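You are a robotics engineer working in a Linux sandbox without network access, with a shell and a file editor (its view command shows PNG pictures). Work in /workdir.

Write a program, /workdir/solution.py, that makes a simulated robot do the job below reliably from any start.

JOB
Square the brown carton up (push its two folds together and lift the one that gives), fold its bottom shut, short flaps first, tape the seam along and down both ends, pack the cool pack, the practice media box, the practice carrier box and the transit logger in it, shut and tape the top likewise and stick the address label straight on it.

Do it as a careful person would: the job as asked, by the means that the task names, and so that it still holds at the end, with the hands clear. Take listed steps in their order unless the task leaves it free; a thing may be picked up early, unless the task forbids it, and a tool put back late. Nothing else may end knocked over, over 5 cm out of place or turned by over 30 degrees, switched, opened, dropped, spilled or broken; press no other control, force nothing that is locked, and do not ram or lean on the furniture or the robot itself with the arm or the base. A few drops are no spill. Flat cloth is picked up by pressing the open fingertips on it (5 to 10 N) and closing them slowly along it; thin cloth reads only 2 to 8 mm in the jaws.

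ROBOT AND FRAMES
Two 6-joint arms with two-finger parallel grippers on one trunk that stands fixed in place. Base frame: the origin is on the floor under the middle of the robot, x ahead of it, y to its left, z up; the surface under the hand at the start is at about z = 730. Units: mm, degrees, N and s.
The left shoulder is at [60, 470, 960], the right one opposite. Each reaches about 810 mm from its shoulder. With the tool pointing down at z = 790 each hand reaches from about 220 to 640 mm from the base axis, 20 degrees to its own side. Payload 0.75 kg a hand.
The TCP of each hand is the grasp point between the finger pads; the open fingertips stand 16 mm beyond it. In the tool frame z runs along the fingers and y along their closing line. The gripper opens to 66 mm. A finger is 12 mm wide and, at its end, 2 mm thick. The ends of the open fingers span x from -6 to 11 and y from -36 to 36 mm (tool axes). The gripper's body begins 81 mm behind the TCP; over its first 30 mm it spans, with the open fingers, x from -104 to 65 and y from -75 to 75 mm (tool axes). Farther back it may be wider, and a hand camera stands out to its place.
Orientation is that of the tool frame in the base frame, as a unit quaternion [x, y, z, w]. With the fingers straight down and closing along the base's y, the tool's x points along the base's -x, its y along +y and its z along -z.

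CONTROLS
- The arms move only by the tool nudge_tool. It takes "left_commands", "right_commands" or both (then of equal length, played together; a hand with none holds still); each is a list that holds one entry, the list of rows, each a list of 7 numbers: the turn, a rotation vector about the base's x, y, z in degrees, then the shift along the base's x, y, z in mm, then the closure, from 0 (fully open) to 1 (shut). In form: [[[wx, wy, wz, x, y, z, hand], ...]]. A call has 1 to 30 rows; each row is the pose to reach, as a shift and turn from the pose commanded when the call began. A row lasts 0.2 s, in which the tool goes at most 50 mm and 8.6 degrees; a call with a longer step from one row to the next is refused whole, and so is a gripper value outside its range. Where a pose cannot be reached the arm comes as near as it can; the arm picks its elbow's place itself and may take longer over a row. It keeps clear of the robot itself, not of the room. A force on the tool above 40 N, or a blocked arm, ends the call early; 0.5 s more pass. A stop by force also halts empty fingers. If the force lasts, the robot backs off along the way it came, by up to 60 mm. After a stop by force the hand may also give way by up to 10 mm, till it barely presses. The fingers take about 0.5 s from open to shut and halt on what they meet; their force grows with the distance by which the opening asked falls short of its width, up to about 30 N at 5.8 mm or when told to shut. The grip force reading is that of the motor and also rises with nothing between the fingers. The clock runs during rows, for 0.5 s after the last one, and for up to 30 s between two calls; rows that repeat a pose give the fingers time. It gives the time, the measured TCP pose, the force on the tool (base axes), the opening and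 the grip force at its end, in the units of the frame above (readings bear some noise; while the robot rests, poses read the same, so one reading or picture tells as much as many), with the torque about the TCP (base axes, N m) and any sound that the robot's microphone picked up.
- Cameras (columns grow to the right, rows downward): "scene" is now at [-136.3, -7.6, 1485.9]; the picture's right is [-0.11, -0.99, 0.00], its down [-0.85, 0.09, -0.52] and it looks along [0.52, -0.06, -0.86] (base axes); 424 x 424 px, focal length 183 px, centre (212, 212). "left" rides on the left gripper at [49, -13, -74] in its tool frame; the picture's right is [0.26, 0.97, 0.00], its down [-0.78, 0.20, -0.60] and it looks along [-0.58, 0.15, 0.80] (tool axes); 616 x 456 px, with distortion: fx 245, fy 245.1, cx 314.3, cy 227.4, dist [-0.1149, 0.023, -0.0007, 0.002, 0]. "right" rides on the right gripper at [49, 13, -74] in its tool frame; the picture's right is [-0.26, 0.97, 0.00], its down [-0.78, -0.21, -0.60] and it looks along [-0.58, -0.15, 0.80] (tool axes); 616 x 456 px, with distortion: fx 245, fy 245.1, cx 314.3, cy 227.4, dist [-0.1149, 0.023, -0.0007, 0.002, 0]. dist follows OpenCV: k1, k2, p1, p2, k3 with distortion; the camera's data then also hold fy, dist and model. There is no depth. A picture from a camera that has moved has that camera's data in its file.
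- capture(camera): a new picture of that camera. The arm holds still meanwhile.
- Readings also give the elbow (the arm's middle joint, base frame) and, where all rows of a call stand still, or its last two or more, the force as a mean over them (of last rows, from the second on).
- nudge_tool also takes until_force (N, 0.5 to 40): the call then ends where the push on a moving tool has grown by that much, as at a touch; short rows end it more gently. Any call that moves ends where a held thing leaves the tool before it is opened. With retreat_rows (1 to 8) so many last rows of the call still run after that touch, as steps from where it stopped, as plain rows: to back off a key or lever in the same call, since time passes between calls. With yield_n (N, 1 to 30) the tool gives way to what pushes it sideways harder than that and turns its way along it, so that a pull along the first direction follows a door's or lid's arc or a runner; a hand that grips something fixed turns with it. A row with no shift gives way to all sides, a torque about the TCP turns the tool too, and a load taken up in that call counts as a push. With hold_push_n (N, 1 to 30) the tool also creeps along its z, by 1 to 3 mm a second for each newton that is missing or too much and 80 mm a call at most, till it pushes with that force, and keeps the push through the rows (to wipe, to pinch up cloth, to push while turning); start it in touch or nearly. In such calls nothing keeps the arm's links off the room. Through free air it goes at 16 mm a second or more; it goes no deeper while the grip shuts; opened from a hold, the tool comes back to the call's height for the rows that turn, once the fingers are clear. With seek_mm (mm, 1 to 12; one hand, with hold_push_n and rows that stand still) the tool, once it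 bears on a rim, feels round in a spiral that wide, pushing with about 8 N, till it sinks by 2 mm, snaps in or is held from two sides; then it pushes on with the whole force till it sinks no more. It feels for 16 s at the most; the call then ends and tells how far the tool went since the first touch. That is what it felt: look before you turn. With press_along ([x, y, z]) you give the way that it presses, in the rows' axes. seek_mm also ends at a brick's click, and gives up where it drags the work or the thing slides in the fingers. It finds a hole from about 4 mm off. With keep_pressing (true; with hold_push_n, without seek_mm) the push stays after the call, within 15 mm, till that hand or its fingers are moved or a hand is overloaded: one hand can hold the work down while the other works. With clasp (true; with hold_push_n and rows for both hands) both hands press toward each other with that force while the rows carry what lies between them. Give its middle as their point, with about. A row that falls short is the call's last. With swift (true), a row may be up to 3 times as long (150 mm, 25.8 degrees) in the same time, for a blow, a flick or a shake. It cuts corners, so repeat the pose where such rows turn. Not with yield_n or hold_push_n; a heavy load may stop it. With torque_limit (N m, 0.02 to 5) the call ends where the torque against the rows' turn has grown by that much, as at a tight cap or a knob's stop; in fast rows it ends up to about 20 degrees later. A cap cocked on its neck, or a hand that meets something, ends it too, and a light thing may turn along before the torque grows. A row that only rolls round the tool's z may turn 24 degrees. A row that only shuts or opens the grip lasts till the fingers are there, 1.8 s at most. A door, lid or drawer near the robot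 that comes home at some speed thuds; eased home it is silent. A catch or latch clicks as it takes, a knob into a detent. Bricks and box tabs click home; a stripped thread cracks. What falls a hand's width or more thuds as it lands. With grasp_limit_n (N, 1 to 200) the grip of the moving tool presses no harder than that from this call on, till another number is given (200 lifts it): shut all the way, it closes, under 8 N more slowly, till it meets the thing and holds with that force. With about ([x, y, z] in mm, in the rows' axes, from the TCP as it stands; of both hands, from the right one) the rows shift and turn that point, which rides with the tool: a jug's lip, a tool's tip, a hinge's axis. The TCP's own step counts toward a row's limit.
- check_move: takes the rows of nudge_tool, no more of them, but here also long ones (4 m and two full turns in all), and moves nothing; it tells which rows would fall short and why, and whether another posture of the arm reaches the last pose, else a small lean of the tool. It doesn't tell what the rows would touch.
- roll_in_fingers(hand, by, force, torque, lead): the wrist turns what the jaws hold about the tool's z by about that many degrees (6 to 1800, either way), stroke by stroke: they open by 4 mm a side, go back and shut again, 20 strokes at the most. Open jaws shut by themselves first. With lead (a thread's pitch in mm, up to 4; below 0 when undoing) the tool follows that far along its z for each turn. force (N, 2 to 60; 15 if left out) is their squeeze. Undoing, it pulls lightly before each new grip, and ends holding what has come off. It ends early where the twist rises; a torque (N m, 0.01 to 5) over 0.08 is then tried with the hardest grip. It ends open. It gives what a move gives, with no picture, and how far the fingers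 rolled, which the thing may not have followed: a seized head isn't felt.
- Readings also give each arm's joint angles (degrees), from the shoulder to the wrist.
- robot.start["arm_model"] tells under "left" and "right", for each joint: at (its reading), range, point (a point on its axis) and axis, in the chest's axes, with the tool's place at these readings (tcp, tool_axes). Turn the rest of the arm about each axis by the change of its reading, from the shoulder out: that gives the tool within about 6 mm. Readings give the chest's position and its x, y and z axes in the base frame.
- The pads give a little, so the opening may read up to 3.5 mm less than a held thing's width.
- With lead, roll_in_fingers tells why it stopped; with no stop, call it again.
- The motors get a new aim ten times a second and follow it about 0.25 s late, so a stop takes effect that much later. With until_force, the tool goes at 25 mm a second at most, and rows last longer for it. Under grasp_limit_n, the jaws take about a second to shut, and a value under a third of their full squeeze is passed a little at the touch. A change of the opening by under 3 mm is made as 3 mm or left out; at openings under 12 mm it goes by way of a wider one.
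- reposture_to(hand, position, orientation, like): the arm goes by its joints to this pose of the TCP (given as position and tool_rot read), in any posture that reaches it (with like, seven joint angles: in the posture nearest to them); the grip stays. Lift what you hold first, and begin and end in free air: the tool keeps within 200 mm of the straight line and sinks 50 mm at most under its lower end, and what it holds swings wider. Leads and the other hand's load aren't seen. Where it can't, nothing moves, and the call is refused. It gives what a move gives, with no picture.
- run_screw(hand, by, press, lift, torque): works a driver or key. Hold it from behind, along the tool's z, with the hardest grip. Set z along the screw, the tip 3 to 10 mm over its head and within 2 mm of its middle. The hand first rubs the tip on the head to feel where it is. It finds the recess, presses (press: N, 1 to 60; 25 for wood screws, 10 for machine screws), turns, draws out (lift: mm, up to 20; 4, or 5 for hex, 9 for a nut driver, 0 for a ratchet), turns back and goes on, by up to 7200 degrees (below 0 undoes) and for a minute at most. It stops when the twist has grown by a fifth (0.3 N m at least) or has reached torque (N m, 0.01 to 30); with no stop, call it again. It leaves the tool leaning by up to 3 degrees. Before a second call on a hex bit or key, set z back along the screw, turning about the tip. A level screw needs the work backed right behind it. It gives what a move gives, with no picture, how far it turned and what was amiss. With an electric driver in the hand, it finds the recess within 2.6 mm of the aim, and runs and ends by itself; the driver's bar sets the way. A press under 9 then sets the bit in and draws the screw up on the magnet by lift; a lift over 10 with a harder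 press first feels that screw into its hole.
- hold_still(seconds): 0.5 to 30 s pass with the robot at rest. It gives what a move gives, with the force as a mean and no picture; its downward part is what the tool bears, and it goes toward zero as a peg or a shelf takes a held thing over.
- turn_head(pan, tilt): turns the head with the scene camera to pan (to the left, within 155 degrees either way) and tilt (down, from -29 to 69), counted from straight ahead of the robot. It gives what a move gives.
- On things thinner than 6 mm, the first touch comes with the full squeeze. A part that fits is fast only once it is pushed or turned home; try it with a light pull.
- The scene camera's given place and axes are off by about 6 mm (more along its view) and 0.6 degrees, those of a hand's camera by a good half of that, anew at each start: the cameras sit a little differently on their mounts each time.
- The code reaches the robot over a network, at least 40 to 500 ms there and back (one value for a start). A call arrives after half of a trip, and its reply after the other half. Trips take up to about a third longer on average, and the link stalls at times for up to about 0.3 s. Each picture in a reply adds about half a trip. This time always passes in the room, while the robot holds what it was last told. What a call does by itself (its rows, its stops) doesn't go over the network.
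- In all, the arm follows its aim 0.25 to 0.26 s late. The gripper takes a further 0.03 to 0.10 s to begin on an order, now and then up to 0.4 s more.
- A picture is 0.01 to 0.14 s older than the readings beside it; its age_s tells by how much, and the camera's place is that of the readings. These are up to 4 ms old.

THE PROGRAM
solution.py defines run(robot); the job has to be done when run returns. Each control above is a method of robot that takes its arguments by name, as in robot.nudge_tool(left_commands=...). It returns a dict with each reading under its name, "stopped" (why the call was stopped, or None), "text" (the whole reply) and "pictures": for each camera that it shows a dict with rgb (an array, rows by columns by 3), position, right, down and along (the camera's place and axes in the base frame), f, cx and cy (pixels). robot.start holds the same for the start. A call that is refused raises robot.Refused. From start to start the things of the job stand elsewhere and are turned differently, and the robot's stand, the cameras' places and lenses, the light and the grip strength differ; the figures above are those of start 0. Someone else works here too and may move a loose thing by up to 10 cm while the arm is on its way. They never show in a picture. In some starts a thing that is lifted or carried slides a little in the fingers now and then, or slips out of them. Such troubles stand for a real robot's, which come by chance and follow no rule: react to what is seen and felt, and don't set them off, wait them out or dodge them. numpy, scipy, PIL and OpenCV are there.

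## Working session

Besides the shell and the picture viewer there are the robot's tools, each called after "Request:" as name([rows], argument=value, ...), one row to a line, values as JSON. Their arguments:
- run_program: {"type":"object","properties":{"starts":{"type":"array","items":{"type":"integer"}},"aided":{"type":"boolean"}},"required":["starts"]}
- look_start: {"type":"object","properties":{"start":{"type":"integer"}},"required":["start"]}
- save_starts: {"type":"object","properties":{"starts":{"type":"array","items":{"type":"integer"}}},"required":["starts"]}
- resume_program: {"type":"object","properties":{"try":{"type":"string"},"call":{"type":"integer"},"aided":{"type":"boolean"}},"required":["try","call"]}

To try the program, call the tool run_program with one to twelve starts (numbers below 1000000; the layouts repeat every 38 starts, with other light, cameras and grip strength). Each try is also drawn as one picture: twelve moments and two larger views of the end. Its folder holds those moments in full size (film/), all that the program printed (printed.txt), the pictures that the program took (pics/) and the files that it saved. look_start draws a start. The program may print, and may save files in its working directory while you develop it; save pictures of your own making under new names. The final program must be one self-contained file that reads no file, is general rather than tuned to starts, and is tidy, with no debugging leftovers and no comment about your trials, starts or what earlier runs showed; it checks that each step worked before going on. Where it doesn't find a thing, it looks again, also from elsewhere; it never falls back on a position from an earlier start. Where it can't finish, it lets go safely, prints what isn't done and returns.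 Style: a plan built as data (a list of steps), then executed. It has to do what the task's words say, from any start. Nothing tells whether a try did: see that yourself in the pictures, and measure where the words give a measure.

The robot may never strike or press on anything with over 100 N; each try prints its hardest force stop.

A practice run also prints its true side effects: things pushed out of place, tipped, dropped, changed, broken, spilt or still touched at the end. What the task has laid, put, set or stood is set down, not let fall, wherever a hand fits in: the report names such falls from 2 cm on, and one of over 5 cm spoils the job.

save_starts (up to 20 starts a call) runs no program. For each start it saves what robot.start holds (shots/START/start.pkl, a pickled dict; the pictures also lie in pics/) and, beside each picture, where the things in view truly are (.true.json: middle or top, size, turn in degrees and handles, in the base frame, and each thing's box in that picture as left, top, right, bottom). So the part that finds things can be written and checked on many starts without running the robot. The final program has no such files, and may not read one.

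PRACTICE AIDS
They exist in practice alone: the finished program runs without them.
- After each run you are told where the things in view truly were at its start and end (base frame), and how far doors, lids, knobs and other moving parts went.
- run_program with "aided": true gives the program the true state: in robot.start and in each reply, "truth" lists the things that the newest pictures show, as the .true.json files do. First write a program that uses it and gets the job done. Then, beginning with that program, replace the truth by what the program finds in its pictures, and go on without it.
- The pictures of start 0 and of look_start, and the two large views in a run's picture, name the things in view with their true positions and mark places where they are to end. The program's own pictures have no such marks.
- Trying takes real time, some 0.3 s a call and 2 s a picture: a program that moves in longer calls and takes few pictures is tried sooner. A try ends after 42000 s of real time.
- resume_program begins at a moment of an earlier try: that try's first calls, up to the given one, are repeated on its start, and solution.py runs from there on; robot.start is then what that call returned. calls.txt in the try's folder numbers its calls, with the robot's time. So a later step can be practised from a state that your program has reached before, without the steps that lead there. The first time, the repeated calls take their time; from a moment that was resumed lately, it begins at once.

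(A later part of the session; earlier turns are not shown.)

```bash
cd /workdir && cat src/e_see.py
```

```text
# ---------------------------------------------------------------- finding things in pictures

TINTS = {"brown": (4, 0.085), "pale orange": (4, 0.085), "orange": (0, 0.16), "yellow": (27, 0.14), "pale green": (110, 0.04),
         "green": (110, 0.13), "blue": (-179, 0.14)}  # hue, and the saturation from which it counts
BURNT = 246
# A part's faces show its cue, but for so many last ones, the holes. Print or blur may hide all but the share that is due.
Part = namedtuple("Part", "cue weight faces holes due", defaults=(0, 1.0))


def channels(view):
    """Red, green and blue relative to the table. Where brown or blue is burnt out, its likely colour is restored."""
    rgb = cv2.GaussianBlur(view.rgb.astype(np.float32), (0, 0), 0.6)
    (r, g, b), (burnt_r, burnt_g, burnt_b) = np.moveaxis(rgb / view.camera.white, 2, 0), np.moveaxis(rgb > BURNT, 2, 0)
    brown = burnt_r & (0.4 * g < b) & (b < 0.82 * g)
    g = np.where(brown & burnt_g, np.maximum(g, 1.5 * b), g)
    r = np.where(brown, np.maximum(r, 1.25 * g), r)
    b = np.where(burnt_b & (r < 0.7 * g), np.maximum(b, 1.45 * g), b)
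    return np.float32([r, g, b])


def colours(view):
    """Hue, saturation and relative brightness of each pixel."""
    if "colours" not in view.maps:
        r, g, b = channels(view)
        u, v, level = r - b, (2 * g - r - b) / 3 ** 0.5, np.maximum(np.maximum(r, g), b)
        light = float(np.percentile(level[::4, ::4], 88) * (1 + 0.6 * (view.rgb[::4, ::4] > BURNT).mean()))
        view.maps["colours"] = bearing(v, u), np.hypot(u, v) / (r + g + b + 0.02), level / light
    return view.maps["colours"]


def evidence(view, cue):
    """For each pixel: 1 where it shows the cue, -1 where it doesn't, 0 where it is too dark to tell."""
    if cue not in view.maps:
        hue, saturation, level = colours(view)
        lit, burnt = np.clip((level - 0.38) / 0.15, 0, 1), view.rgb > BURNT
        if cue == "light":
            shown = np.clip((level - 0.65) / 0.25, -1, 1)
        elif cue == "print":
            detail = cv2.morphologyEx(level, cv2.MORPH_BLACKHAT, np.ones((7, 7)))
            shown = np.clip(cv2.blur(detail, (7, 7)) / 0.04 - 1, np.where(burnt[..., 2], -0.1, -0.6), 1) * lit
        else:
            centre, half = TINTS[cue]
            if "orange" in cue:
                hue = np.where(burnt[..., 0], hue - np.clip(hue, 0, 30), hue)
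            if "pale" in cue:
                lit = lit * ~burnt[..., 1]
            kin = np.clip((24 - abs((hue - centre + 180) % 360 - 180)) / 10, 0, 1)
            shown = np.clip((saturation * kin - half) / min(half, 0.14), -1, 1)
            shown = shown * np.where(shown > 0, np.clip((level - 0.1) / 0.1, 0, 1), lit)
        doubtful = "orange" in cue and view.camera.white.max() > BURNT
        view.maps[cue] = np.float32(shown * (0.3 if doubtful else 1))
    return view.maps[cue]


def table_colour(view):
    """The colour of white: the table's or, if that is burnt out, that of the greys in the picture."""
    pixels = view.project(skin((280, -560, TABLE), (620, 420, TABLE), 10)).round().astype(int)
    pixels = pixels[((pixels >= 0) & (pixels < view.rgb.shape[1::-1])).all(1)]
    samples = view.rgb[pixels[:, 1], pixels[:, 0]].astype(float)
    white = np.median(samples[samples.min(1) >= np.percentile(samples.min(1), 70)], axis=0)
    if white.max() < BURNT:
        return white
    greys = view.rgb[(view.rgb.max(2) < BURNT) & (view.rgb.min(2) > 30)].astype(float)
    return 300 * np.median(greys / greys.mean(1, keepdims=True), axis=0)


def outline(faces, pieces=4):
    """The faces with more points along their sides, so that they can bend with the lens."""
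    shares = np.arange(pieces)[:, None] / pieces
    return (faces[:, :, None] * (1 - shares) + np.roll(faces, -1, 1)[:, :, None] * shares).reshape(len(faces), -1, 3)


class Window:
    """The evidence for a part in the region of one view where it may be."""

    def __init__(self, view, part, slack, size):
        self.view = view
        self.signs = [1] * (len(part.faces) - part.holes) + [-1] * part.holes
        points = part.faces.reshape(-1, 3)
        distance = np.linalg.norm(points - view.p, axis=1).mean()
        pixels = view.project((points[:, None] + corners((-slack, -slack, 0), (slack, slack, slack))).reshape(-1, 3))
        shape = view.rgb.shape[1::-1]
        self.low, high = (np.clip(edge, 0, shape).astype(int) for edge in (pixels.min(0), pixels.max(0) + 1))
        self.usable = (high - self.low).min() > 6 and (points.mean(0) - view.p) @ view.R[:, 2] > 20
        if self.usable:
            region = evidence(view, part.cue)[self.low[1]:high[1], self.low[0]:high[0]]
            extent = np.maximum((high - self.low) * size // (high - self.low).max(), 2)
            self.evidence, self.zoom = cv2.resize(region, tuple(extent.tolist())), extent / (high - self.low)
            self.weight = part.weight * min(distance / view.K[0, 0], 1.6) ** 2 / self.zoom.prod()

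    def cover(self, faces):
        pixels = (self.view.project(faces.reshape(-1, 3)) + 0.5 - self.low) * self.zoom - 0.5
        mask = np.zeros(self.evidence.shape, np.float32)
        for polygon, sign in zip((np.clip(pixels, -3000, 3000) * 16).astype(np.int32).reshape(len(faces), -1, 2), self.signs):
            cv2.fillPoly(mask, [polygon], sign, shift=4)
        return mask

    def score(self, faces):
        return self.weight * cv2.sumElems(self.cover(faces) * self.evidence)[0]


def fit(model, guess, steps, views, pull=0.0, size=260):
    """The parameters with which the model's parts cover their cues best, and the share of the worst one that agrees.

    The search starts with the given steps; pull is what a step away from the guess costs, in square mm.
    """
    guess, steps = vec(*guess), vec(*steps)
    windows = [[window for window in (Window(view, part, 15 + 3 * steps[0], size) for view in views) if window.usable]
               for part in model(*guess)]

    def score(values):
        outlines = [outline(part.faces) for part in model(*values)]
        return (sum(window.score(faces) for faces, group in zip(outlines, windows) for window in group)
                - pull * abs((values - guess) / np.maximum(steps, 1e-9)).sum())

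    best, top = guess, score(guess)
    for scale in (1, 0.5, 0.25, 0.12, 0.06):
        for _ in range(8):
            before = best
            for step in np.diag(steps * scale)[steps > 0]:
                for trial in (best + step, best - step):
                    value = score(trial)
                    if value > top:
                        best, top = trial, value
                        break
            if best is before:
                break
            value = score(2 * best - before)
            if value > top:
                best, top = 2 * best - before, value
    shares = []
    for part, group in zip(model(*best), windows):
        for sign in (1, -1)[:1 + bool(part.holes)]:
            votes = [sign * window.weight * window.evidence[window.cover(outline(part.faces)) == sign] for window in group]
            shares.append(sum(vote.clip(0).sum() for vote in votes) / (part.due * sum(abs(vote).sum() for vote in votes) + 40))
    return best, min(shares)


def in_reach(x):
    return (210 < x) & (x < 675)


def search(thing, views):
    """The few places on the table where a thing's outline, seen from above, matches the views best."""
    cell = 4.0
    xs, ys = np.arange(140, 720, cell), np.arange(*thing.y_range, cell)
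    grid = np.stack(np.meshgrid(xs, ys), -1).reshape(-1, 2)
    scores = np.ones((len(thing.yaws), 1)) * in_reach(grid[:, 0])
    for part in thing.parts:
        points = np.column_stack([grid, np.full(len(grid), TABLE + part.faces[..., 2].max())])
        plan = sum(cv2.remap(evidence(view, part.cue), view.project(points).reshape(len(ys), -1, 2).astype(np.float32),
                             None, cv2.INTER_LINEAR).clip(0) for view in views)
        half = int(np.linalg.norm(part.faces[..., :2], axis=2).max() / cell) + 1.5
        for score, yaw in zip(scores, thing.yaws):
            stamp = np.zeros((int(8 * half),) * 2, np.float32)
            for left, face in zip(range(len(part.faces), 0, -1), part.faces @ rot_z(yaw).T):
                cv2.fillPoly(stamp, [((face[:, :2] / cell + half) * 4).astype(np.int32)], 1 if left > part.holes else -1)
            stamp = cv2.resize(stamp, None, fx=0.25, fy=0.25, interpolation=cv2.INTER_AREA)
            match = cv2.filter2D(plan, -1, stamp / stamp.clip(0).sum(), borderType=cv2.BORDER_CONSTANT).ravel()
            score *= (0.1 + match.clip(0)) ** (1 / len(thing.parts))
    enough = 0.6 * scores.max()
    for _ in range(5):
        turn, spot = np.unravel_index(scores.argmax(), scores.shape)
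        if scores[turn, spot] >= enough:
            yield (*grid[spot], thing.yaws[turn])
        alike = cos_sin(np.subtract(thing.yaws, thing.yaws[turn]))[0] > 0
        scores[np.ix_(alike, np.linalg.norm(grid - grid[spot], axis=1) < 60)] = -np.inf


def locate(thing, views, last=None):
    """The place of a thing that lies on the table, or None. Where it was last seen has the benefit of the doubt."""
    def rated(guess, pull=0.0, credit=1.0):
        (x, y, yaw), agreement = fit(thing.model, guess, (5, 5, 5), views, pull, size=170)
        if last and np.hypot(x - last.x, y - last.y) > 150:
            credit = 0.8
        return credit * agreement * in_reach(x) * (thing in ITEMS or abs(yaw) < 75), Place(x, y, yaw)

    fits = [rated(guess) for guess in search(thing, views)] + ([rated(last[:3], 12, 1.15)] if last else [])
    if thing in ITEMS:
        fits += [rated(vec(0, 0, turn) + max(fits)[1][:3]) for turn in (90, 180)]
    agreement, place = max(fits)
    return place if agreement > thing.likeness else None


# ---------------------------------------------------------------- what the things look like

def rectangle(x0, x1, y0, y1, z):
    return np.array([[(x0, y0, z), (x1, y0, z), (x1, y1, z), (x0, y1, z)]], float)


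def cuboid(x0, x1, y0, y1, z0, z1):
    low, high = rectangle(x0, x1, y0, y1, z0)[0], rectangle(x0, x1, y0, y1, z1)[0]
    return np.array([high, *([low[k - 1], low[k], high[k], high[k - 1]] for k in range(4))])


def disc(x, y, z, radius):
    c, s = cos_sin(np.arange(0, 360, 22.5))
    return np.column_stack([x + radius * c, y + radius * s, np.full(len(c), z)])[None]


class Thing:
    """A rigid thing on the table: its looks, its bulk (pairs of corners), and where and how turned to seek it."""

    likeness = 0.62

    def __init__(self, name, parts, bulk, y_range, yaws):
        self.name, self.parts, self.bulk, self.y_range, self.yaws = name, parts, bulk, y_range, yaws

    def model(self, *place):
        return [part._replace(faces=Place(*place).world(part.faces)) for part in self.parts]

    def blocks(self, place):
        return [Block(place, low, high) for low, high in self.bulk]


class Item(Thing):
    """A thing to pack: a block of one tint, or with a printed white top that has a stripe along one side."""

    likeness = 0.36

    def __init__(self, name, length, width, height, tint, stripe=None):
        self.length, self.width, self.height = length, width, height
        x, y = length / 2, width / 2
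        parts = [Part(tint, 1, cuboid(1 - x, x - 1, 1 - y, y - 1, 0, height - 1))]
        if stripe:
            parts = [Part(stripe, 0.7, rectangle(2 - x, x - 2, 0.54 * y, y - 2, height), due=0.45),
                     Part(tint, 0.5, np.vstack([parts[0].faces[::2], rectangle(2 - x, x - 2, 2 - y, 0.54 * y, height)]), 1),
                     Part("print", 0.3, rectangle(-0.7 * x, 0.7 * x, -0.6 * y, 0.3 * y, height))]
        super().__init__(name, parts, [((-x, -y, 0), (x, y, height))], (-60, 680), range(0, 360 if stripe else 180, 12))


COOL_PACK = Item("cool pack", 100, 54, 24, "blue")
MEDIA_BOX = Item("practice media box", 90, 54, 38, "pale green", "green")
CARRIER_BOX = Item("practice carrier box", 100, 40, 26, "pale orange", "orange")
LOGGER = Item("transit logger", 68, 40, 18, "yellow")
ITEMS = COOL_PACK, MEDIA_BOX, CARRIER_BOX, LOGGER
GUN = Thing("tape gun", [Part("blue", 1, disc(126, 26.5, 55, 36)), Part("blue", 1, cuboid(-59, 64, -9, 9, 16, 43))],
            [((-62, -11, 0), (70, 11, 45)), ((70, -28, 0), (178, 80, 58)), ((178, -48, 0), (244, 25, 56))],
            (-720, -100), range(-56, 57, 8))
LABEL = Thing("address label",
              [Part("blue", 2, rectangle(41, 57, -38, 38, 76), due=0.7), Part("print", 0.5, rectangle(-48, -30, -24, 24, 76), due=0.7),
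               Part("light", 0.5, np.vstack([rectangle(-25, 41, -38, 38, 76), rectangle(-25, 82, 38, 58, 76),
                                             rectangle(-25, 82, -58, -38, 76), rectangle(60, 82, -38, 38, 76)]), 3)],
              [((-34, -60, 0), (85, 60, 75))], (-860, -300), range(-60, 61, 10))
FLAT = Thing("flat carton", [Part("brown", 1, np.vstack([cuboid(-124, 124, -257, -38, 3, 11), cuboid(-122, 122, -38, 108, 2, 7)]))],
             [((-125, -258, 0), (125, 110, 13))], (-520, 420), range(-60, 61, 6))

HALF_WIDTH, HALF_LENGTH, HALF_HEIGHT, FLAP = 78.5, 113.5, 50.75, 74.0
FLAPS = "near", "far", "left", "right"
ON_FLAPS, ON_BOTTOM = 126.0, 52.5  # height of the carton's middle


class Box(namedtuple("Box", "x y yaw z pitch shear near far left right skirt")):
    """The opened carton: its middle, its turn about its own y, its upper flaps' folds, and its lower half's length."""

    @property
    def middle(self):
        return Place(*self[:4])

    @property
    def rim(self):
        return Place(self.x, self.y, self.yaw, self.z + HALF_HEIGHT)

    @property
    def lid(self):
        return Place(self.x, self.y, self.yaw, self.z + ON_BOTTOM)

    def faces(self):
        across, along = rot_z(self.shear) @ X * HALF_WIDTH, Y * HALF_LENGTH
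        faces = []
        for middle, half, fold, top in ((-across, along, self.near, 51), (across, -along, self.far, 51),
                                        (along, across, self.left, 47), (-along, -across, self.right, 47)):
            c, s = cos_sin(fold)
            edge = np.array([middle - half, middle + half]) + Z * top
            faces.append([*edge, *(edge[::-1] - Z * (top + self.skirt))])
            faces.append([*edge, *(edge[::-1] + FLAP * (c * Z + s * unit(np.cross(half, Z))))])
        return np.array(faces) @ rot_y(self.pitch).T

    def block(self):
        points = self.faces().reshape(-1, 3)
        return Block(self.middle, points.min(0), points.max(0))

    def fitted(self, views, **steps):
        """The carton as the views show it, with its place and the named figures free, and how well it agrees."""
        def model(*values):
            return [Part("brown", 1, Place(*values[:4]).world(Box(*values).faces()))]

        box, steps = self, [{"x": 8, "y": 8, "yaw": 4, **steps}.get(field, 0) for field in self._fields]
        for _ in range(5):
            values, agreement = fit(model, box, steps, views, pull=6)
            box, before = Box(*values), box
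            if box.middle.distance(before.middle) < 15:
                break
        return box, agreement
```

```bash
cd /workdir && cat src/f_job.py src/z_plan.py
```

```text
# ---------------------------------------------------------------- what is known, and keeping it up to date

LEAFLET_ZONE = Block(ROOM, (665, -420, 0), (999, 330, 275))
CALIBRATION_POSTURES = (((55, 10, 60, 5, 80, 45), (50, -10, 60, -20, 85, 95)),
                        ((50, -10, 125, -40, 45, -20), (60, -5, 140, -95, 70, 45)),
                        ((35, 5, 70, 0, 65, -10), (55, 0, 130, -65, 60, 60)),
                        ((15, -20, 125, 45, 35, -10), (40, 15, 70, -20, 45, 55)),
                        ((-10, -20, 110, 70, 80, 15), (10, -15, 80, 0, 70, 25)),
                        ((-5, 5, 60, 55, 105, 20), (10, -25, 120, 55, 70, 20)))
LOOKOUTS = {"left": (((330, 380, 1080), (430, 280, 740)), ((400, 290, 1100), (470, 110, 740)), ((380, 520, 1060), (400, 450, 740))),
            "right": (((330, -470, 1080), (420, -440, 760)), ((400, -380, 1100), (450, -260, 740)), ((360, -620, 1060), (380, -580, 780)))}


class Job:
    """The robot, and where the things are."""

    def __init__(self, robot):
        self.rig = Rig(robot)
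        self.places = {}
        self.box = None
        self.held = {}  # for each arm that holds something, how to put it down again
        self.moved_aside = set()
        self.attempt = 0
        self.flat_spot = self.folding_spot = self.table_edge = None

    def obstacles(self, but=None):
        blocks = [block for thing, place in self.places.items() if thing is not but for block in thing.blocks(place)]
        return [LEAFLET_ZONE, *blocks] + ([self.box.block()] if self.box else [])

    def travel(self, station, **pace):
        self.rig.travel(station, self.obstacles(), **pace)

    def park(self, *arms, lookout=0):
        poses = {arm: camera_at(arm, *np.array(LOOKOUTS[arm.name][lookout]), Y * arm.side) for arm in arms}
        self.travel({arm: pose.gripping(SHUT if arm in self.held else OPEN) for arm, pose in poses.items()})

    def find(self, thing, *arms, retreat=()):
        """Look for a thing from where the hands are and, if need be, from elsewhere."""
        for lookout in (None, 1, 2, 0):
            if lookout == 1:
                self.rig.move(*retreat, speed=20)
            if lookout is not None:
                self.park(*arms, lookout=lookout)
            place = locate(thing, self.rig.look("scene", *arms), self.places.get(thing))
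            if place:
                turns = round((place.yaw - self.places.get(thing, place).yaw) / 180)
                self.places[thing] = place._replace(yaw=place.yaw - 180 * turns)
                return self.places[thing]
        raise Trouble(f"the {thing.name} is not to be seen")

    def see_box(self, **steps):
        box, agreement = self.box.fitted(self.rig.look("scene", *(arm for arm in self.rig.arms if arm not in self.held)), **steps)
        if agreement < 0.85:
            raise Trouble("the carton does not stand as it should")
        self.box = box
        return box

    def approach(self, thing, *stations, within=2.0, **steps):
        """Go up to a thing (None is the opened carton) by way of stations, each a function of the thing's place.

        The thing is looked at from each station. If it has been moved, the hands go back and begin anew.
        """
        for _ in range(5):
            trail = []
            for station in stations:
                before = self.places[thing] if thing else self.box
                poses = station(before)
                if trail:
                    self.rig.move(poses, speed=20 if len(trail) == 1 else 10)
                else:
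                    self.travel(poses)
                now = self.find(thing, *poses, retreat=trail[::-1]) if thing else self.see_box(**steps)
                there = all(norm(arm.goal.p - pose.p) < 20 for arm, pose in poses.items())
                if not there or Place(*now[:3]).distance(Place(*before[:3])) > (12 if trail else 25):
                    break
                if trail:
                    if any(arm.miss() > 12 for arm in poses):
                        raise Trouble("something is in the hands' way")
                    self.rig.settle(*poses, within=within, tries=2)
                trail.append(poses)
            else:
                return now
            if there:
                self.rig.move(*trail[::-1], speed=20)
        raise Trouble("things keep moving")


def survey(job):
    rig = job.rig
    views = rig.look(*rig.arms)
    for postures in CALIBRATION_POSTURES:
        rig.travel({arm: arm.pose(vec(*q), OPEN) for arm, q in zip(rig.arms, postures)}, [])
        views += rig.look(*rig.arms)
    half_view = bearing(200, rig.robot.start["pictures"]["scene"]["f"])
    rig.read(rig.robot.turn_head(pan=-5, tilt=float(71 - half_view)))  # the lens resolves best near its edge
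    job.park(*rig.arms)
    views += rig.look("scene", *rig.arms)
    if calibrate(list(rig.cameras.values()), views) > 0.6:
        raise Trouble("the cameras do not agree")
    for arm in rig.arms:
        arm.read(rig.reply)
        arm.start_afresh(OPEN)
    for view in views[-3:]:
        view.camera.white = table_colour(view)
    for thing, arm in [(FLAT, rig.left), (GUN, rig.right), (LABEL, rig.right), *((item, rig.left) for item in ITEMS)]:
        job.places[thing] = locate(thing, [view for view in views[-3:] if view.camera.arm in (arm, None)]) or job.find(thing, arm)
    choose_spots(job)


def choose_spots(job):
    roll = job.places[GUN].world((124, 27, 0))
    job.flat_spot = Place(390, max(roll[1] + 363, -45), 0)
    job.folding_spot = Place(365, max(job.flat_spot.y - 25, -40), 3)
    job.table_edge = max(job.places[item].y + item.width / 2 for item in ITEMS) + 35


# ---------------------------------------------------------------- handling the things to pack

Grasp = namedtuple("Grasp", "turn lean offset")  # about the vertical, about the closing line, and along the item


def hand_on(item, place, grasp, roll=0.0):
    R = rot_y(roll) @ rot_x(-grasp.lean) @ rot_z(-90) @ DOWN
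    point = (0, grasp.offset, min(max(item.height, 22), 32))
    return place._replace(yaw=place.yaw + grasp.turn).pose(point, R, grip=closure(item.width + 14))


def easiest(job, item, choices):
    """Of pairs of place and grasp, the one that leaves the left hand most room: that room, the pair, the hand's pose."""
    arm, blocks, rated = job.rig.left, job.obstacles(but=item), []
    for (place, grasp), roll in itertools.product(choices, (0, 12, -12)):
        pose = hand_on(item, place, grasp, roll)
        points = hand_points(pose.grip) @ pose.R.T + pose.p
        reach = min(min(arm.margin(q), q[4] - 14) for q in (arm.joints(pose), arm.joints(pose.shifted(Z * 75)))) - 3
        room = min(8, reach, STAND_PLATE.gap(points) - 28, *(block.gap(points) + 3 for block in blocks))
        rated.append((room - 0.3 * abs(roll) - 0.05 * abs(grasp.lean) + 0.01 * reach, room, place, grasp, pose))
    return max(rated, key=lambda entry: entry[0])[1:]


def pick(job, item, grasps):
    """Take an item off the table with the left hand. Gives the grasp used."""
    rig, arm = job.rig, job.rig.left
    chosen = []

    def above(place):
        _, _, grasp, pose = easiest(job, item, [(place, grasp) for grasp in grasps])
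        chosen.append(grasp)
        return {arm: pose.shifted(Z * 75)}

    def lower(by):
        return lambda place: {arm: easiest(job, item, [(place, chosen[-1])])[3].shifted(Z * by)}

    place = job.approach(item, above, lower(32), lower(0))
    pose = arm.goal
    rig.move({arm: pose.gripping(SHUT)}, hold=4, grasp_limit_n=10)
    check_hold(arm, item)
    del job.places[item]
    job.held[arm] = item, place, pose
    arm.carried = (place.world(corners(*item.bulk[0])) - pose.p) @ pose.R
    arm.load = (1.0, ZERO)
    rig.move({arm: arm.goal.shifted(Z * 75)}, speed=15)
    check_hold(arm, item)
    return chosen[-1]


def check_hold(arm, item):
    if not -6 < arm.gap - item.width < 4:
        raise Trouble(f"the {item.name} is not squarely in the fingers")


def set_down(job, arm, pose):
    """Lower what the hand holds from just above the pose, let go and rise."""
    rig = job.rig
    rig.move({arm: pose.shifted(Z * 14).gripping(SHUT)}, speed=14)
    rig.settle(arm, tries=2)
    rig.move({arm: pose.gripping(SHUT)}, speed=5)
    del job.held[arm]
    arm.carried, arm.load = np.zeros((0, 3)), (0.0, ZERO)
    rig.move({arm: pose}, hold=2, grasp_limit_n=200)
    rig.move({arm: pose.shifted(Z * 75)}, speed=18)


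def footprint(item, place):
    return place.world(skin(*item.bulk[0], pitch=25))


def move_aside(job, item, keep_clear):
    """Put an item on a free and handy part of the table."""
    others = job.obstacles(but=item)

    def room(place):
        points = footprint(item, place)
        gaps = [min(block.gap(points) for block in others) - 18, min(block.gap(points) for block in keep_clear),
                job.table_edge - points[:, 1].max(), points[:, 0].min() - 270]
        return min(*gaps, 20) + 0.1 * min(gaps[0], 40) - 0.01 * abs(place.x - 420)

    spots = itertools.product(range(310, 571, 20), range(230, int(job.table_edge), 15), (0, 45, 90, 135))
    spots = sorted(itertools.starmap(Place, spots), key=room)[-4:]
    grasp = pick(job, item, [Grasp(turn, lean, 0) for turn in (90, -90) for lean in (0, 15, -15, 30, -30)])
    _, spot, _, pose = easiest(job, item, [(spot._replace(yaw=spot.yaw + turn), grasp) for spot in spots for turn in (0, 180)])
    job.travel({job.rig.left: pose.shifted(Z * 65).gripping(SHUT)}, speed=30)
    check_hold(job.rig.left, item)
    set_down(job, job.rig.left, pose)
    job.places[item] = spot
    job.moved_aside.add(item)


def working_room(job):
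    """Where the carton and the left hand need to be."""
    y = job.flat_spot.y
    return [Block(ROOM, (0, -300, -50), (540, max(y + 175, 200), 300)), Block(ROOM, (0, -300, 28), (500, y + 310, 300)),
            Block(ROOM, (305, -300, 16), (420, job.folding_spot.y + 275, 300))]


def clear_room(job):
    keep_clear = working_room(job) + [Block(place, (-135, -258, -50), (135, 120, 99)) for place in sliding_way(job)[1:]]
    for item in sorted(ITEMS, key=lambda item: -item.height):
        depth = -min(block.gap(footprint(item, job.places[item])) for block in keep_clear)
        if depth > (25 if item in job.moved_aside else 4):
            move_aside(job, item, keep_clear)


def pack(job, item, y, floor, lean, offset):
    """Put an item into the carton, y along it and floor above the table."""
    rig, arm = job.rig, job.rig.left
    grasps = [Grasp(turn, lean, offset) for turn in (90, -90)]
    if item not in job.places:
        job.find(item, arm)
    if easiest(job, item, [(job.places[item], grasp) for grasp in grasps])[0] < 0:
        move_aside(job, item, working_room(job)[:1])
    pick(job, item, grasps)

    def inside(box, lift=0.0, tip=0.0):
        pose = hand_on(item, Place(*box.middle.world((0, y, 0))[:2], box.yaw, floor), Grasp(0, lean + tip, offset))
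        return pose.shifted(Z * lift).gripping(SHUT) if lift else pose

    over = 222 - floor
    box = job.approach(None, lambda box: {arm: inside(box, over, 12)}, near=8, far=8)
    check_hold(arm, item)
    rig.move({arm: inside(box, over - 45, 4)}, speed=20)
    rig.settle(arm)
    rig.move({arm: inside(box, 60)}, speed=20)
    pose = inside(box)
    set_down(job, arm, pose)
    rig.move({arm: inside(box, over - 45, 4).gripping(pose.grip)}, {arm: inside(box, over, 12).gripping(pose.grip)})


# ---------------------------------------------------------------- the plan

def stand_back(job):
    job.park(*job.rig.arms)


Step = namedtuple("Step", "name action arguments tries", defaults=((), 3))
PLAN = [
    Step("calibrate and find the things", survey),
    Step("square the carton up", square_up, tries=5),
    Step("stand it bottom up", stand_up),
    Step("fold the short bottom flaps", fold_short_flaps),
    Step("fold the far bottom flap", fold_far_flap),
    Step("fold the near bottom flap", fold_near_flap),
    Step("tape the bottom", tape_seam),
    Step("turn the carton over", turn_over),
    Step("spread the top flaps", spread_flaps),
    Step("pack the cool pack", pack, (COOL_PACK, 50, 7, 0, -14)),
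    Step("pack the practice media box", pack, (MEDIA_BOX, -55, 7, 25, 15)),
    Step("pack the practice carrier box", pack, (CARRIER_BOX, 50, 7 + COOL_PACK.height, 0, -14)),
    Step("pack the transit logger", pack, (LOGGER, -52, 7 + MEDIA_BOX.height, 25, 12)),
    Step("fold the short top flaps", fold_short_flaps),
    Step("fold the far top flap", fold_far_flap),
    Step("fold the near top flap", fold_near_flap),
    Step("tape the top", tape_seam),
    Step("stick the address label on", stick_label),
    Step("smooth the label down", smooth_label, tries=2),
    Step("take the hands clear", stand_back),
]


def let_go(job):
    """Put down what the hands hold and take them clear of the work."""
    rig = job.rig
    for arm in rig.arms:
        if arm in job.held and job.held[arm][0] is not LABEL and arm.gap < 8:
            thing, job.places[thing], _ = job.held.pop(arm)
            arm.carried, arm.load = np.zeros((0, 3)), (0.0, ZERO)
    grips = {arm: SHUT if arm in job.held else min(arm.goal.grip, closure(arm.gap + 12)) for arm in rig.arms}
    rig.move({arm: arm.now.gripping(grips[arm]) for arm in rig.arms}, speed=8)
    rig.move({arm: arm.goal.shifted(Z * 8 - arm.goal.R[:, 2] * 25) for arm in rig.arms}, speed=8)
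    rig.move({arm: arm.goal.shifted(Z * np.clip(1000 - arm.goal.p[2], 0, 90) + Y * 25 * arm.side) for arm in rig.arms}, speed=15)
    for arm, (thing, *_) in list(job.held.items()):
        if thing is not LABEL:
            put_back(job, arm)
    job.park(*rig.arms)


def perform(job, step):
    for job.attempt in range(step.tries):
        try:
            step.action(job, *step.arguments)
            return True
        except (Trouble, job.rig.robot.Refused) as trouble:
            print(f"{step.name}: {trouble}")
        try:
            let_go(job)
        except (Trouble, job.rig.robot.Refused) as trouble:
            print(f"letting go: {trouble}")
    return False


def run(robot):
    job = Job(robot)
    for index, step in enumerate(PLAN):
        if not perform(job, step):
            print("Not done:", "; ".join(step.name for step in PLAN[index:]))
            return
    print("Done.")
```

```bash
cd /workdir && cat src/g_carton.py
```

```text
# ---------------------------------------------------------------- opening the flat carton

def sliding_way(job):
    """Places through which the flat carton gets to its spot without brushing the tape gun."""
    start = job.places[FLAT]
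    gun = job.places[GUN].world(np.vstack([disc(124, 27, 5, 53)[0], skin((-62, 0, 5), (70, 11, 5))]))
    way = [start]
    for share in np.linspace(0, 1, 7)[1:]:
        place = start.toward(job.flat_spot, share)
        while FLAT.blocks(place)[0].gap(gun) < 8:
            place = place._replace(y=place.y + 3)
        way.append(place)
    return way


def slide_flat(job):
    rig = job.rig

    def hands(place, start, z, press=0.0, drag=0.0):
        station = {}
        for arm, along in zip(rig.arms, (78, -130)):
            spot = (np.clip(0.5 * (390 - start.world((0, along, 0))[0]), -35, 50), along, z)
            x, y, _ = max((end.world(spot) - arm.shoulder for end in (start, job.flat_spot)), key=norm)
            R = rot_z(bearing(y, x) - start.yaw / 2) @ rot_y(-np.clip((np.hypot(x, y) - 535) / 3.5, 6, 28)) @ DOWN
            onward = unit(job.flat_spot.world(spot) - start.world(spot)) @ place.R
            station[arm] = place.tip(spot, R, onward * drag - Z * press)
        return station

    for _ in range(4):
        clear_room(job)
        start = job.approach(FLAT, lambda place: hands(place, place, 85))
        if start.distance(job.flat_spot) < 16:
            return
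        way = sliding_way(job)
        rig.move(hands(start, start, 28), speed=20)
        rig.move(hands(start, start, 10, 4), speed=6)
        rig.move(*(hands(place, start, 10, 4, 3) for place in way), speed=9, turn=2.5)
        rig.move(hands(way[-1], start, 85), speed=15)
        job.places[FLAT] = way[-1]
        job.find(FLAT, *rig.arms)
    raise Trouble("the flat carton does not follow the fingers")


def buckle(job):
    """Push the folds together and lift the right one. Gives the carton's place and where the folds' fingers stood."""
    rig, (left, right) = job.rig, job.rig.arms

    def hands(flat, left_tip, right_tip, left_force=ZERO, right_force=ZERO):
        return {left: flat.tip(left_tip, sideways(left, 22), left_force), right: flat.tip(right_tip, sideways(right, 0), right_force)}

    def tips():
        return [flat.local(arm.now.tip) * (0, 1, 1) for arm in rig.arms]

    flat = job.approach(FLAT, *(lambda flat, z=z: hands(flat, (0, 126, z), (0, -280, z)) for z in (85, 22)))
    if flat.distance(job.flat_spot) > 25:
        raise Trouble("the flat carton is off its spot")
    rig.move(hands(flat, (0, 126, 0), (0, -280, -3), (0, 0, -5)), speed=5)
    pin, heel = tips()
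    if max(pin[2], heel[2]) > 7:
        raise Trouble("a finger came down on the carton")
    rig.move(hands(flat, pin, heel + Z, (0, 0, -8)), hands(flat, pin, (0, pin[1] - 390, heel[2]), (0, -2, -8), (0, 2, -1.5)), speed=5)
    heel[1] = pin[1] - 388

    def squeeze(push, lift=0, press=0):
        return hands(flat, pin, heel + (0, lift ** 2 / 500, lift), (0, -0.7 * push, -12), (0, push, -press))

    rig.move(squeeze(8, press=5), speed=4)
    start, heel = tips()
    push = min(16 + 1.5 * job.attempt, 21)
    rig.move(squeeze(8, 18), squeeze(push, 18), speed=4, hold=3)
    rig.move(squeeze(push, 45), squeeze(14, 68), speed=3.5)
    end, lifted = tips()
    if (start - heel - end + lifted)[1] < 14:
        rig.move(squeeze(3, 4), hands(flat, pin + (0, 5, 15), heel + (0, -12, 15)), speed=8)
        raise Trouble("neither fold gave")
    return flat, pin, heel


def square_up(job):
    """Open the carton, and bend it as far past square as it goes, for it springs back."""
    rig, (left, right) = job.rig, job.rig.arms
    slide_flat(job)
    flat, pin, heel = buckle(job)

    def fold(angle):
        c, s = cos_sin(angle)
        return heel + (0, 150 * (1 - c), 150 * s - 0.1 * min(angle, 84))

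    def one_finger(point, twist=90, force=ZERO):
        return {right: flat.tip(point, rot_z(twist - 90) @ rot_x(21) @ DOWN, force, finger=-1)}

    rig.move({left: flat.tip(pin, sideways(left, 28), (0, -1, -5)), right: flat.tip(fold(38), sideways(right, 0), (0, 2, 0))}, speed=8)
    rig.move(*({right: flat.tip(fold(angle), sideways(right, 0), (0, 1, 0))} for angle in (45, 55, 65, 75, 84)), speed=12)
    rig.settle(right)
    del job.places[FLAT]
    job.box = Box(*flat.world((-20, pin[1] - 121, 0))[:2], flat.yaw, HALF_WIDTH, -90, 0, 0, 0, 0, 0, ON_FLAPS)
    corner = fold(84) - X * 34
    rig.move(*(one_finger(corner + Y * 12 * (1 - cos_sin(twist)[0]), twist) for twist in (0, 22, 45, 67, 90)), turn=5)
    rig.settle(right)
    rig.move(one_finger(corner + (0, 12, -8), force=(0, 0, -4)), speed=3)
    rig.move(*({left: flat.tip(pin + step, sideways(left, 28))} for step in ((0, 12, 8), (0, 70, 80), (0, 180, 200))), speed=20)
    shift = flat.local(right.now.tip - right.now.R[:, 1] * 34) - fold(85)
    rig.move(*(one_finger(fold(angle) + shift, force=(0, 1, -np.clip((138 - angle) / 6, 0, 5)))
               for angle in np.linspace(85, 138, 8)), speed=8)
    rig.move(*(one_finger(fold(angle) + shift + step) for angle, step in ((125, Z * 8), (95, (0, -15, 25)), (90, (0, -80, 40)))),
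             speed=12)
    if abs(job.see_box(shear=6).shear) > 25:
        raise Trouble("the carton sprang back out of square")


# ---------------------------------------------------------------- carrying the carton between the hands

def clasp(arm, middle, turn, tilt, gap=0.0, force=0.0, spot=ZERO, roll=0.0, spin=0.0, grip=OPEN):
    """Fingertips against an end wall of the carton, which is turned by turn about its middle."""
    R = turn @ rot_y(roll) @ sideways(arm, 90 - tilt) @ rot_z(spin)
    inward = -arm.side * turn[:, 1]
    edge = np.clip(29 * R[:, 0] @ inward, -5, 5)
    return middle.pose(turn @ spot - inward * (HALF_LENGTH + gap), R, vec(edge, 0, FINGER), inward * force, grip)


def raised(place, by):
    return place._replace(z=place.z + by)


def stand_up(job):
    """Turn the lying carton so that its bottom flaps point up."""
    rig, (left, right) = job.rig, job.rig.arms

    def hands(middle, angle, gap=0.0, force=7.0):
        shared = dict(middle=middle, turn=rot_y(angle), gap=gap, force=0 if gap else force, spot=Z * 26)
        return {left: clasp(left, tilt=16, roll=-45, **shared),
                right: clasp(right, tilt=16 * (1 - angle / 45), roll=45, spin=180, **shared)}

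    start = job.approach(None, lambda box: hands(raised(box.middle, 80), 0, 60), lambda box: hands(box.middle, 0, 25), shear=4).middle
    end = job.folding_spot._replace(z=ON_FLAPS)
    rig.move(hands(start, 0), speed=6)
    rig.move(hands(raised(start, 30), 0), speed=10)
    rig.move(*(hands(raised(end, 50), angle) for angle in range(0, 91, 15)), hands(raised(end, 12), 90), speed=14, turn=5)
    rig.move(hands(raised(end, -3), 90), speed=4)
    rig.move(hands(end, 90, 25), hands(raised(end, 120), 90, 90), speed=15)
    job.box = job.box._replace(**end._asdict(), pitch=0)
    job.see_box(shear=4)


def slide_box(job, spot, within):
    """Slide the standing carton to a spot."""
    rig = job.rig

    def hands(middle, gap=0.0):
        return {arm: clasp(arm, middle, rot_z(job.box.shear), tilt, gap, 0 if gap else 6, Z * 33, spin=180)
                for arm, tilt in zip(rig.arms, (16, 26))}

    for _ in range(3):
        if job.box.middle.distance(spot) < within:
            return
        start = job.approach(None, lambda box: hands(raised(box.middle, 70), 55), lambda box: hands(box.middle, 22)).middle
        end = spot._replace(z=start.z)
        rig.move(hands(start), speed=6)
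        rig.move(hands(raised(start, 3)), hands(raised(end, 3)), speed=8, turn=2)
        rig.move(hands(end), speed=5)
        rig.move(hands(end, 25), hands(raised(end, 70), 55), speed=15)
        job.box = job.box._replace(**end._asdict())
        job.see_box()
    if job.box.middle.distance(spot) > 2 * within:
        raise Trouble("the carton does not slide to its spot")


def turn_over(job):
    """Set the carton on its taped bottom: the left hand turns it, the shut right one is the pivot."""
    rig, (left, right) = job.rig, job.rig.arms

    def hands(middle, angle, gap=0.0):
        force, turn = 0 if gap else 7, rot_y(-angle) @ rot_z(job.box.shear)
        pivot = turn @ (0, -HALF_LENGTH, -19) + Y * HALF_LENGTH
        return {left: clasp(left, middle, turn, 14 * cos_sin(angle)[0], gap, force, Z * -19),
                right: clasp(right, middle, np.eye(3), 14, gap, force, pivot, spin=180, grip=SHUT)}

    start = job.approach(None, lambda box: hands(raised(box.middle, 100), 0, 70), lambda box: hands(box.middle, 0, 25)).middle
    end = job.folding_spot._replace(z=ON_BOTTOM)
    high = end._replace(z=180)
    rig.move(hands(start, 0), speed=6)
    rig.move(hands(raised(start, 40), 0), hands(high, 0), speed=10, turn=2)
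    rig.move(*(hands(high, angle) for angle in range(15, 181, 15)), turn=5)
    rig.move(hands(raised(end, 15), 180), speed=10)
    rig.move(hands(raised(end, -2), 180), speed=4)
    rig.move(hands(raised(end, 4), 180, 25), hands(raised(end, 160), 180, 70), speed=15)
    job.box = Box(*end, 0, -job.box.shear, 0, 0, 0, 0, ON_BOTTOM)
    job.see_box()


# ---------------------------------------------------------------- the flaps

LOCKING = 19  # from this fold on, a long flap keeps the short ones down


def inspect(job):
    """Look at the carton from both ends. Flaps are taken to be folded no farther than the pictures prove."""
    job.travel({arm: job.box.lid.tip((0, 185 * arm.side, 55), sideways(arm, 80)) for arm in job.rig.arms})
    views, free = job.rig.look("scene", *job.rig.arms), dict.fromkeys(FLAPS, 24)
    box, agreement = job.box.fitted(views, **free)
    if agreement < 0.9:
        raise Trouble("the carton does not stand as it should")
    least, _ = box._replace(near=min(box.near, 0), far=min(box.far, 0)).fitted(views, x=0, y=0, yaw=0, near=16, far=16)
    job.box = box._replace(**{flap: min(getattr(box, flap), getattr(least, flap), 90) for flap in FLAPS})
    return views


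def spread_flaps(job):
    """Bend the long flaps outward, to let the hand in."""
    rig = job.rig

    def hands(box, angle, back=0.0, up=0.0):
        c, s = cos_sin(angle)
        station = {}
        for arm in rig.arms:
            mirror = vec(-arm.side, 1, 1)
            outward = vec(c, 0, -s) * mirror
            point = vec(75 + 55 * s, 0, 55 * c + up) * mirror - outward * (back + 4)
            R = rot_y(arm.side * (12 - angle / 10)) @ sideways(arm, 40)
            station[arm] = box.rim.tip(point, R, ZERO if back else outward * 4.5, SHUT)
        return station

    box = job.approach(None, lambda box: hands(box, 0, 16, 70))
    rig.move(hands(box, 0, 16), speed=25)
    rig.settle(*rig.arms)
    rig.move(*(hands(box, angle) for angle in (0, 15, 30, 45)), speed=8)
    rig.move(hands(box, 5, 10), hands(box, 0, 12, 70), speed=15)
    job.box = box._replace(near=-14, far=-14)
    inspect(job)
    if max(job.box.near, job.box.far) > -6:
        raise Trouble("the long flaps do not stay apart")


def fold_short_flaps(job):
    rig = job.rig

    def hands(box, angle, out=0.0, up=0.0):
        radius = np.interp(angle, (30, 60, 90, 120), (55, 52, 42, 36)) + up
        lean = np.interp(angle, (0, 30, 60, 90, 120), (78, 55, 30, 22, 18))
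        c, s = cos_sin(angle)
        off = out + 3 + 5 * abs(cos_sin(angle + lean)[0])
        push = 0 if out else (40 + 1.5 * angle) / radius
        return {arm: box.rim.tip((0, arm.side * (110 - radius * s + off * c), radius * c + off * s - 3.75), sideways(arm, lean),
                                 -push * vec(0, arm.side * c, s)) for arm in rig.arms}

    slide_box(job, job.folding_spot, 30)
    box = job.approach(None, lambda box: hands(box, 0, 60, 20), lambda box: hands(box, 0, 22), shear=3, near=8, far=8)
    rig.move(*(hands(box, angle) for angle in range(0, 91, 10)), speed=8, turn=4)
    rig.move(hands(box, 108), speed=4)
    rig.move(hands(box, 90), hands(box, 60), hands(box, 45, 20), hands(box, 40, 50, 80), speed=15)
    job.box = box._replace(left=50, right=50, shear=np.clip(box.shear, -2.4, 2.4))
    inspect(job)
    if min(job.box.left, job.box.right) < 33:
        raise Trouble("the short flaps do not stay folded")


def on_long_flap(box, side, angle, y, R, radius=56.0, off=0.0, press=0.0, finger=0):
    """Fingertips on the outside of the near (-1) or far (1) long flap, bending it to the angle, or off it."""
    c, s = cos_sin(angle)
    outward = vec(side * c, 0, s)
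    point = vec(side * (77 - radius * s), y, radius * c) + outward * (3 + off)
    force = ZERO if off else -outward * min(45 + 2.9 * angle, 226) / radius - Z * press
    return box.rim.tip(point, R, force, OPEN if finger else SHUT, finger)


def fold_far_flap(job):
    """Both hands hold the short flaps down while the right one rolls the far flap over them; the left one creases it."""
    rig, (left, right) = job.rig, job.rig.arms

    def near_hand(box, point, lean=55, force=ZERO):
        return {left: box.rim.tip(point, rot_z(-14) @ sideways(left, lean), force)}

    def far_hand(box, point, roll=0, force=ZERO):
        return {right: box.rim.tip(point, rot_y(-min(1.1 * roll, 22)) @ sideways(right, 52) @ rot_z(-roll), force, finger=-1)}

    def astride(box, y, z):
        near, far = (55 * cos_sin(min(fold, 0))[1] for fold in (box.near, box.far))
        return {**near_hand(box, (near - 74, y, z + 5)), **far_hand(box, (34 - far, -y, z))}

    def crease(angle, radius=56, **contact):
        return {left: on_long_flap(box, 1, angle, 25, sideways(left, 12), radius, finger=-1, **contact)}

    if job.box.far > LOCKING:
        return
    slide_box(job, job.folding_spot, 35)
    box = job.approach(None, lambda box: astride(box, 120, 110), near=8, far=8)
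    rig.move(astride(box, 84, 50), speed=20)
    rig.move({**near_hand(box, (-74, 84, 26)), **far_hand(box, (25, -86, 22))}, speed=8)
    rig.settle(left, right, tries=2)
    rig.move({**near_hand(box, (-74, 84, -8), force=(0, 0, -10)), **far_hand(box, (25, -86, -8), 0, (0, 0, -11))}, speed=8)
    rig.move(*(far_hand(box, (25, -86, -8), roll, (-roll / 30, 0, -11)) for roll in (20, 40, 57)), turn=4)
    rig.move(near_hand(box, (-70, 84, 90), 40), crease(45, off=35), speed=15)
    rig.move(crease(45, off=12), speed=12)
    rig.settle(left)
    rig.move(crease(45), crease(60, press=1.5), speed=6)
    rig.bear_down(left)
    rig.move(*(far_hand(box, (x, -86, -8), roll, (0, 0, -1)) for x, roll in ((20, 40), (18, 18))), turn=4)
    rig.move(far_hand(box, (14, -90, 8), 18), far_hand(box, (5, -140, 16), 18), speed=6)
    rig.move({**crease(75, 54, press=2), **far_hand(box, (5, -160, 25), 18)}, crease(90, 52, press=5), speed=6)
    rig.move(crease(70, 54), crease(45, off=5), near_hand(box, (5, 45, 90), 25), speed=12)
    job.box = box._replace(far=47, left=88, right=88)
    inspect(job)
    if job.box.far <= LOCKING:
        raise Trouble("the far flap does not stay over the short ones")


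def fold_near_flap(job):
    """The left hand holds the far flap and with it the carton down, the right one folds."""
    rig, (left, right) = job.rig, job.rig.arms

    def hand(arm, box, angle, **contact):
        return {arm: on_long_flap(box, arm.side, angle, 30 * arm.side, sideways(arm, 28), **contact)}

    def hands(box, off):
        return {**hand(left, box, box.far, off=off), **hand(right, box, box.near, off=off + 8)}

    def sweep(arm, start, press):
        return [hand(arm, box, angle, radius=62 - angle / 9, press=press * (angle == 90)) for angle in np.linspace(start, 90, 6)]

    slide_box(job, job.folding_spot, 40)
    box = job.approach(None, lambda box: {arm: pose.shifted(Z * 40) for arm, pose in hands(box, 20).items()}, near=6, far=6)
    rig.move(hands(box, 12), speed=15)
    rig.settle(left, right, tries=2)
    rig.move(*sweep(left, box.far, 6), *sweep(right, box.near, 3), speed=7)
    rig.move(*({**hand(left, box, angle, off=off), **hand(right, box, angle, off=off)} for angle, off in ((70, 0), (45, 8), (30, 50))),
             speed=12)
    job.box = box._replace(near=47, far=47)
    inspect(job)
    if min(job.box.near, job.box.far) < 38:
        raise Trouble("the long flaps spring back too far")
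```

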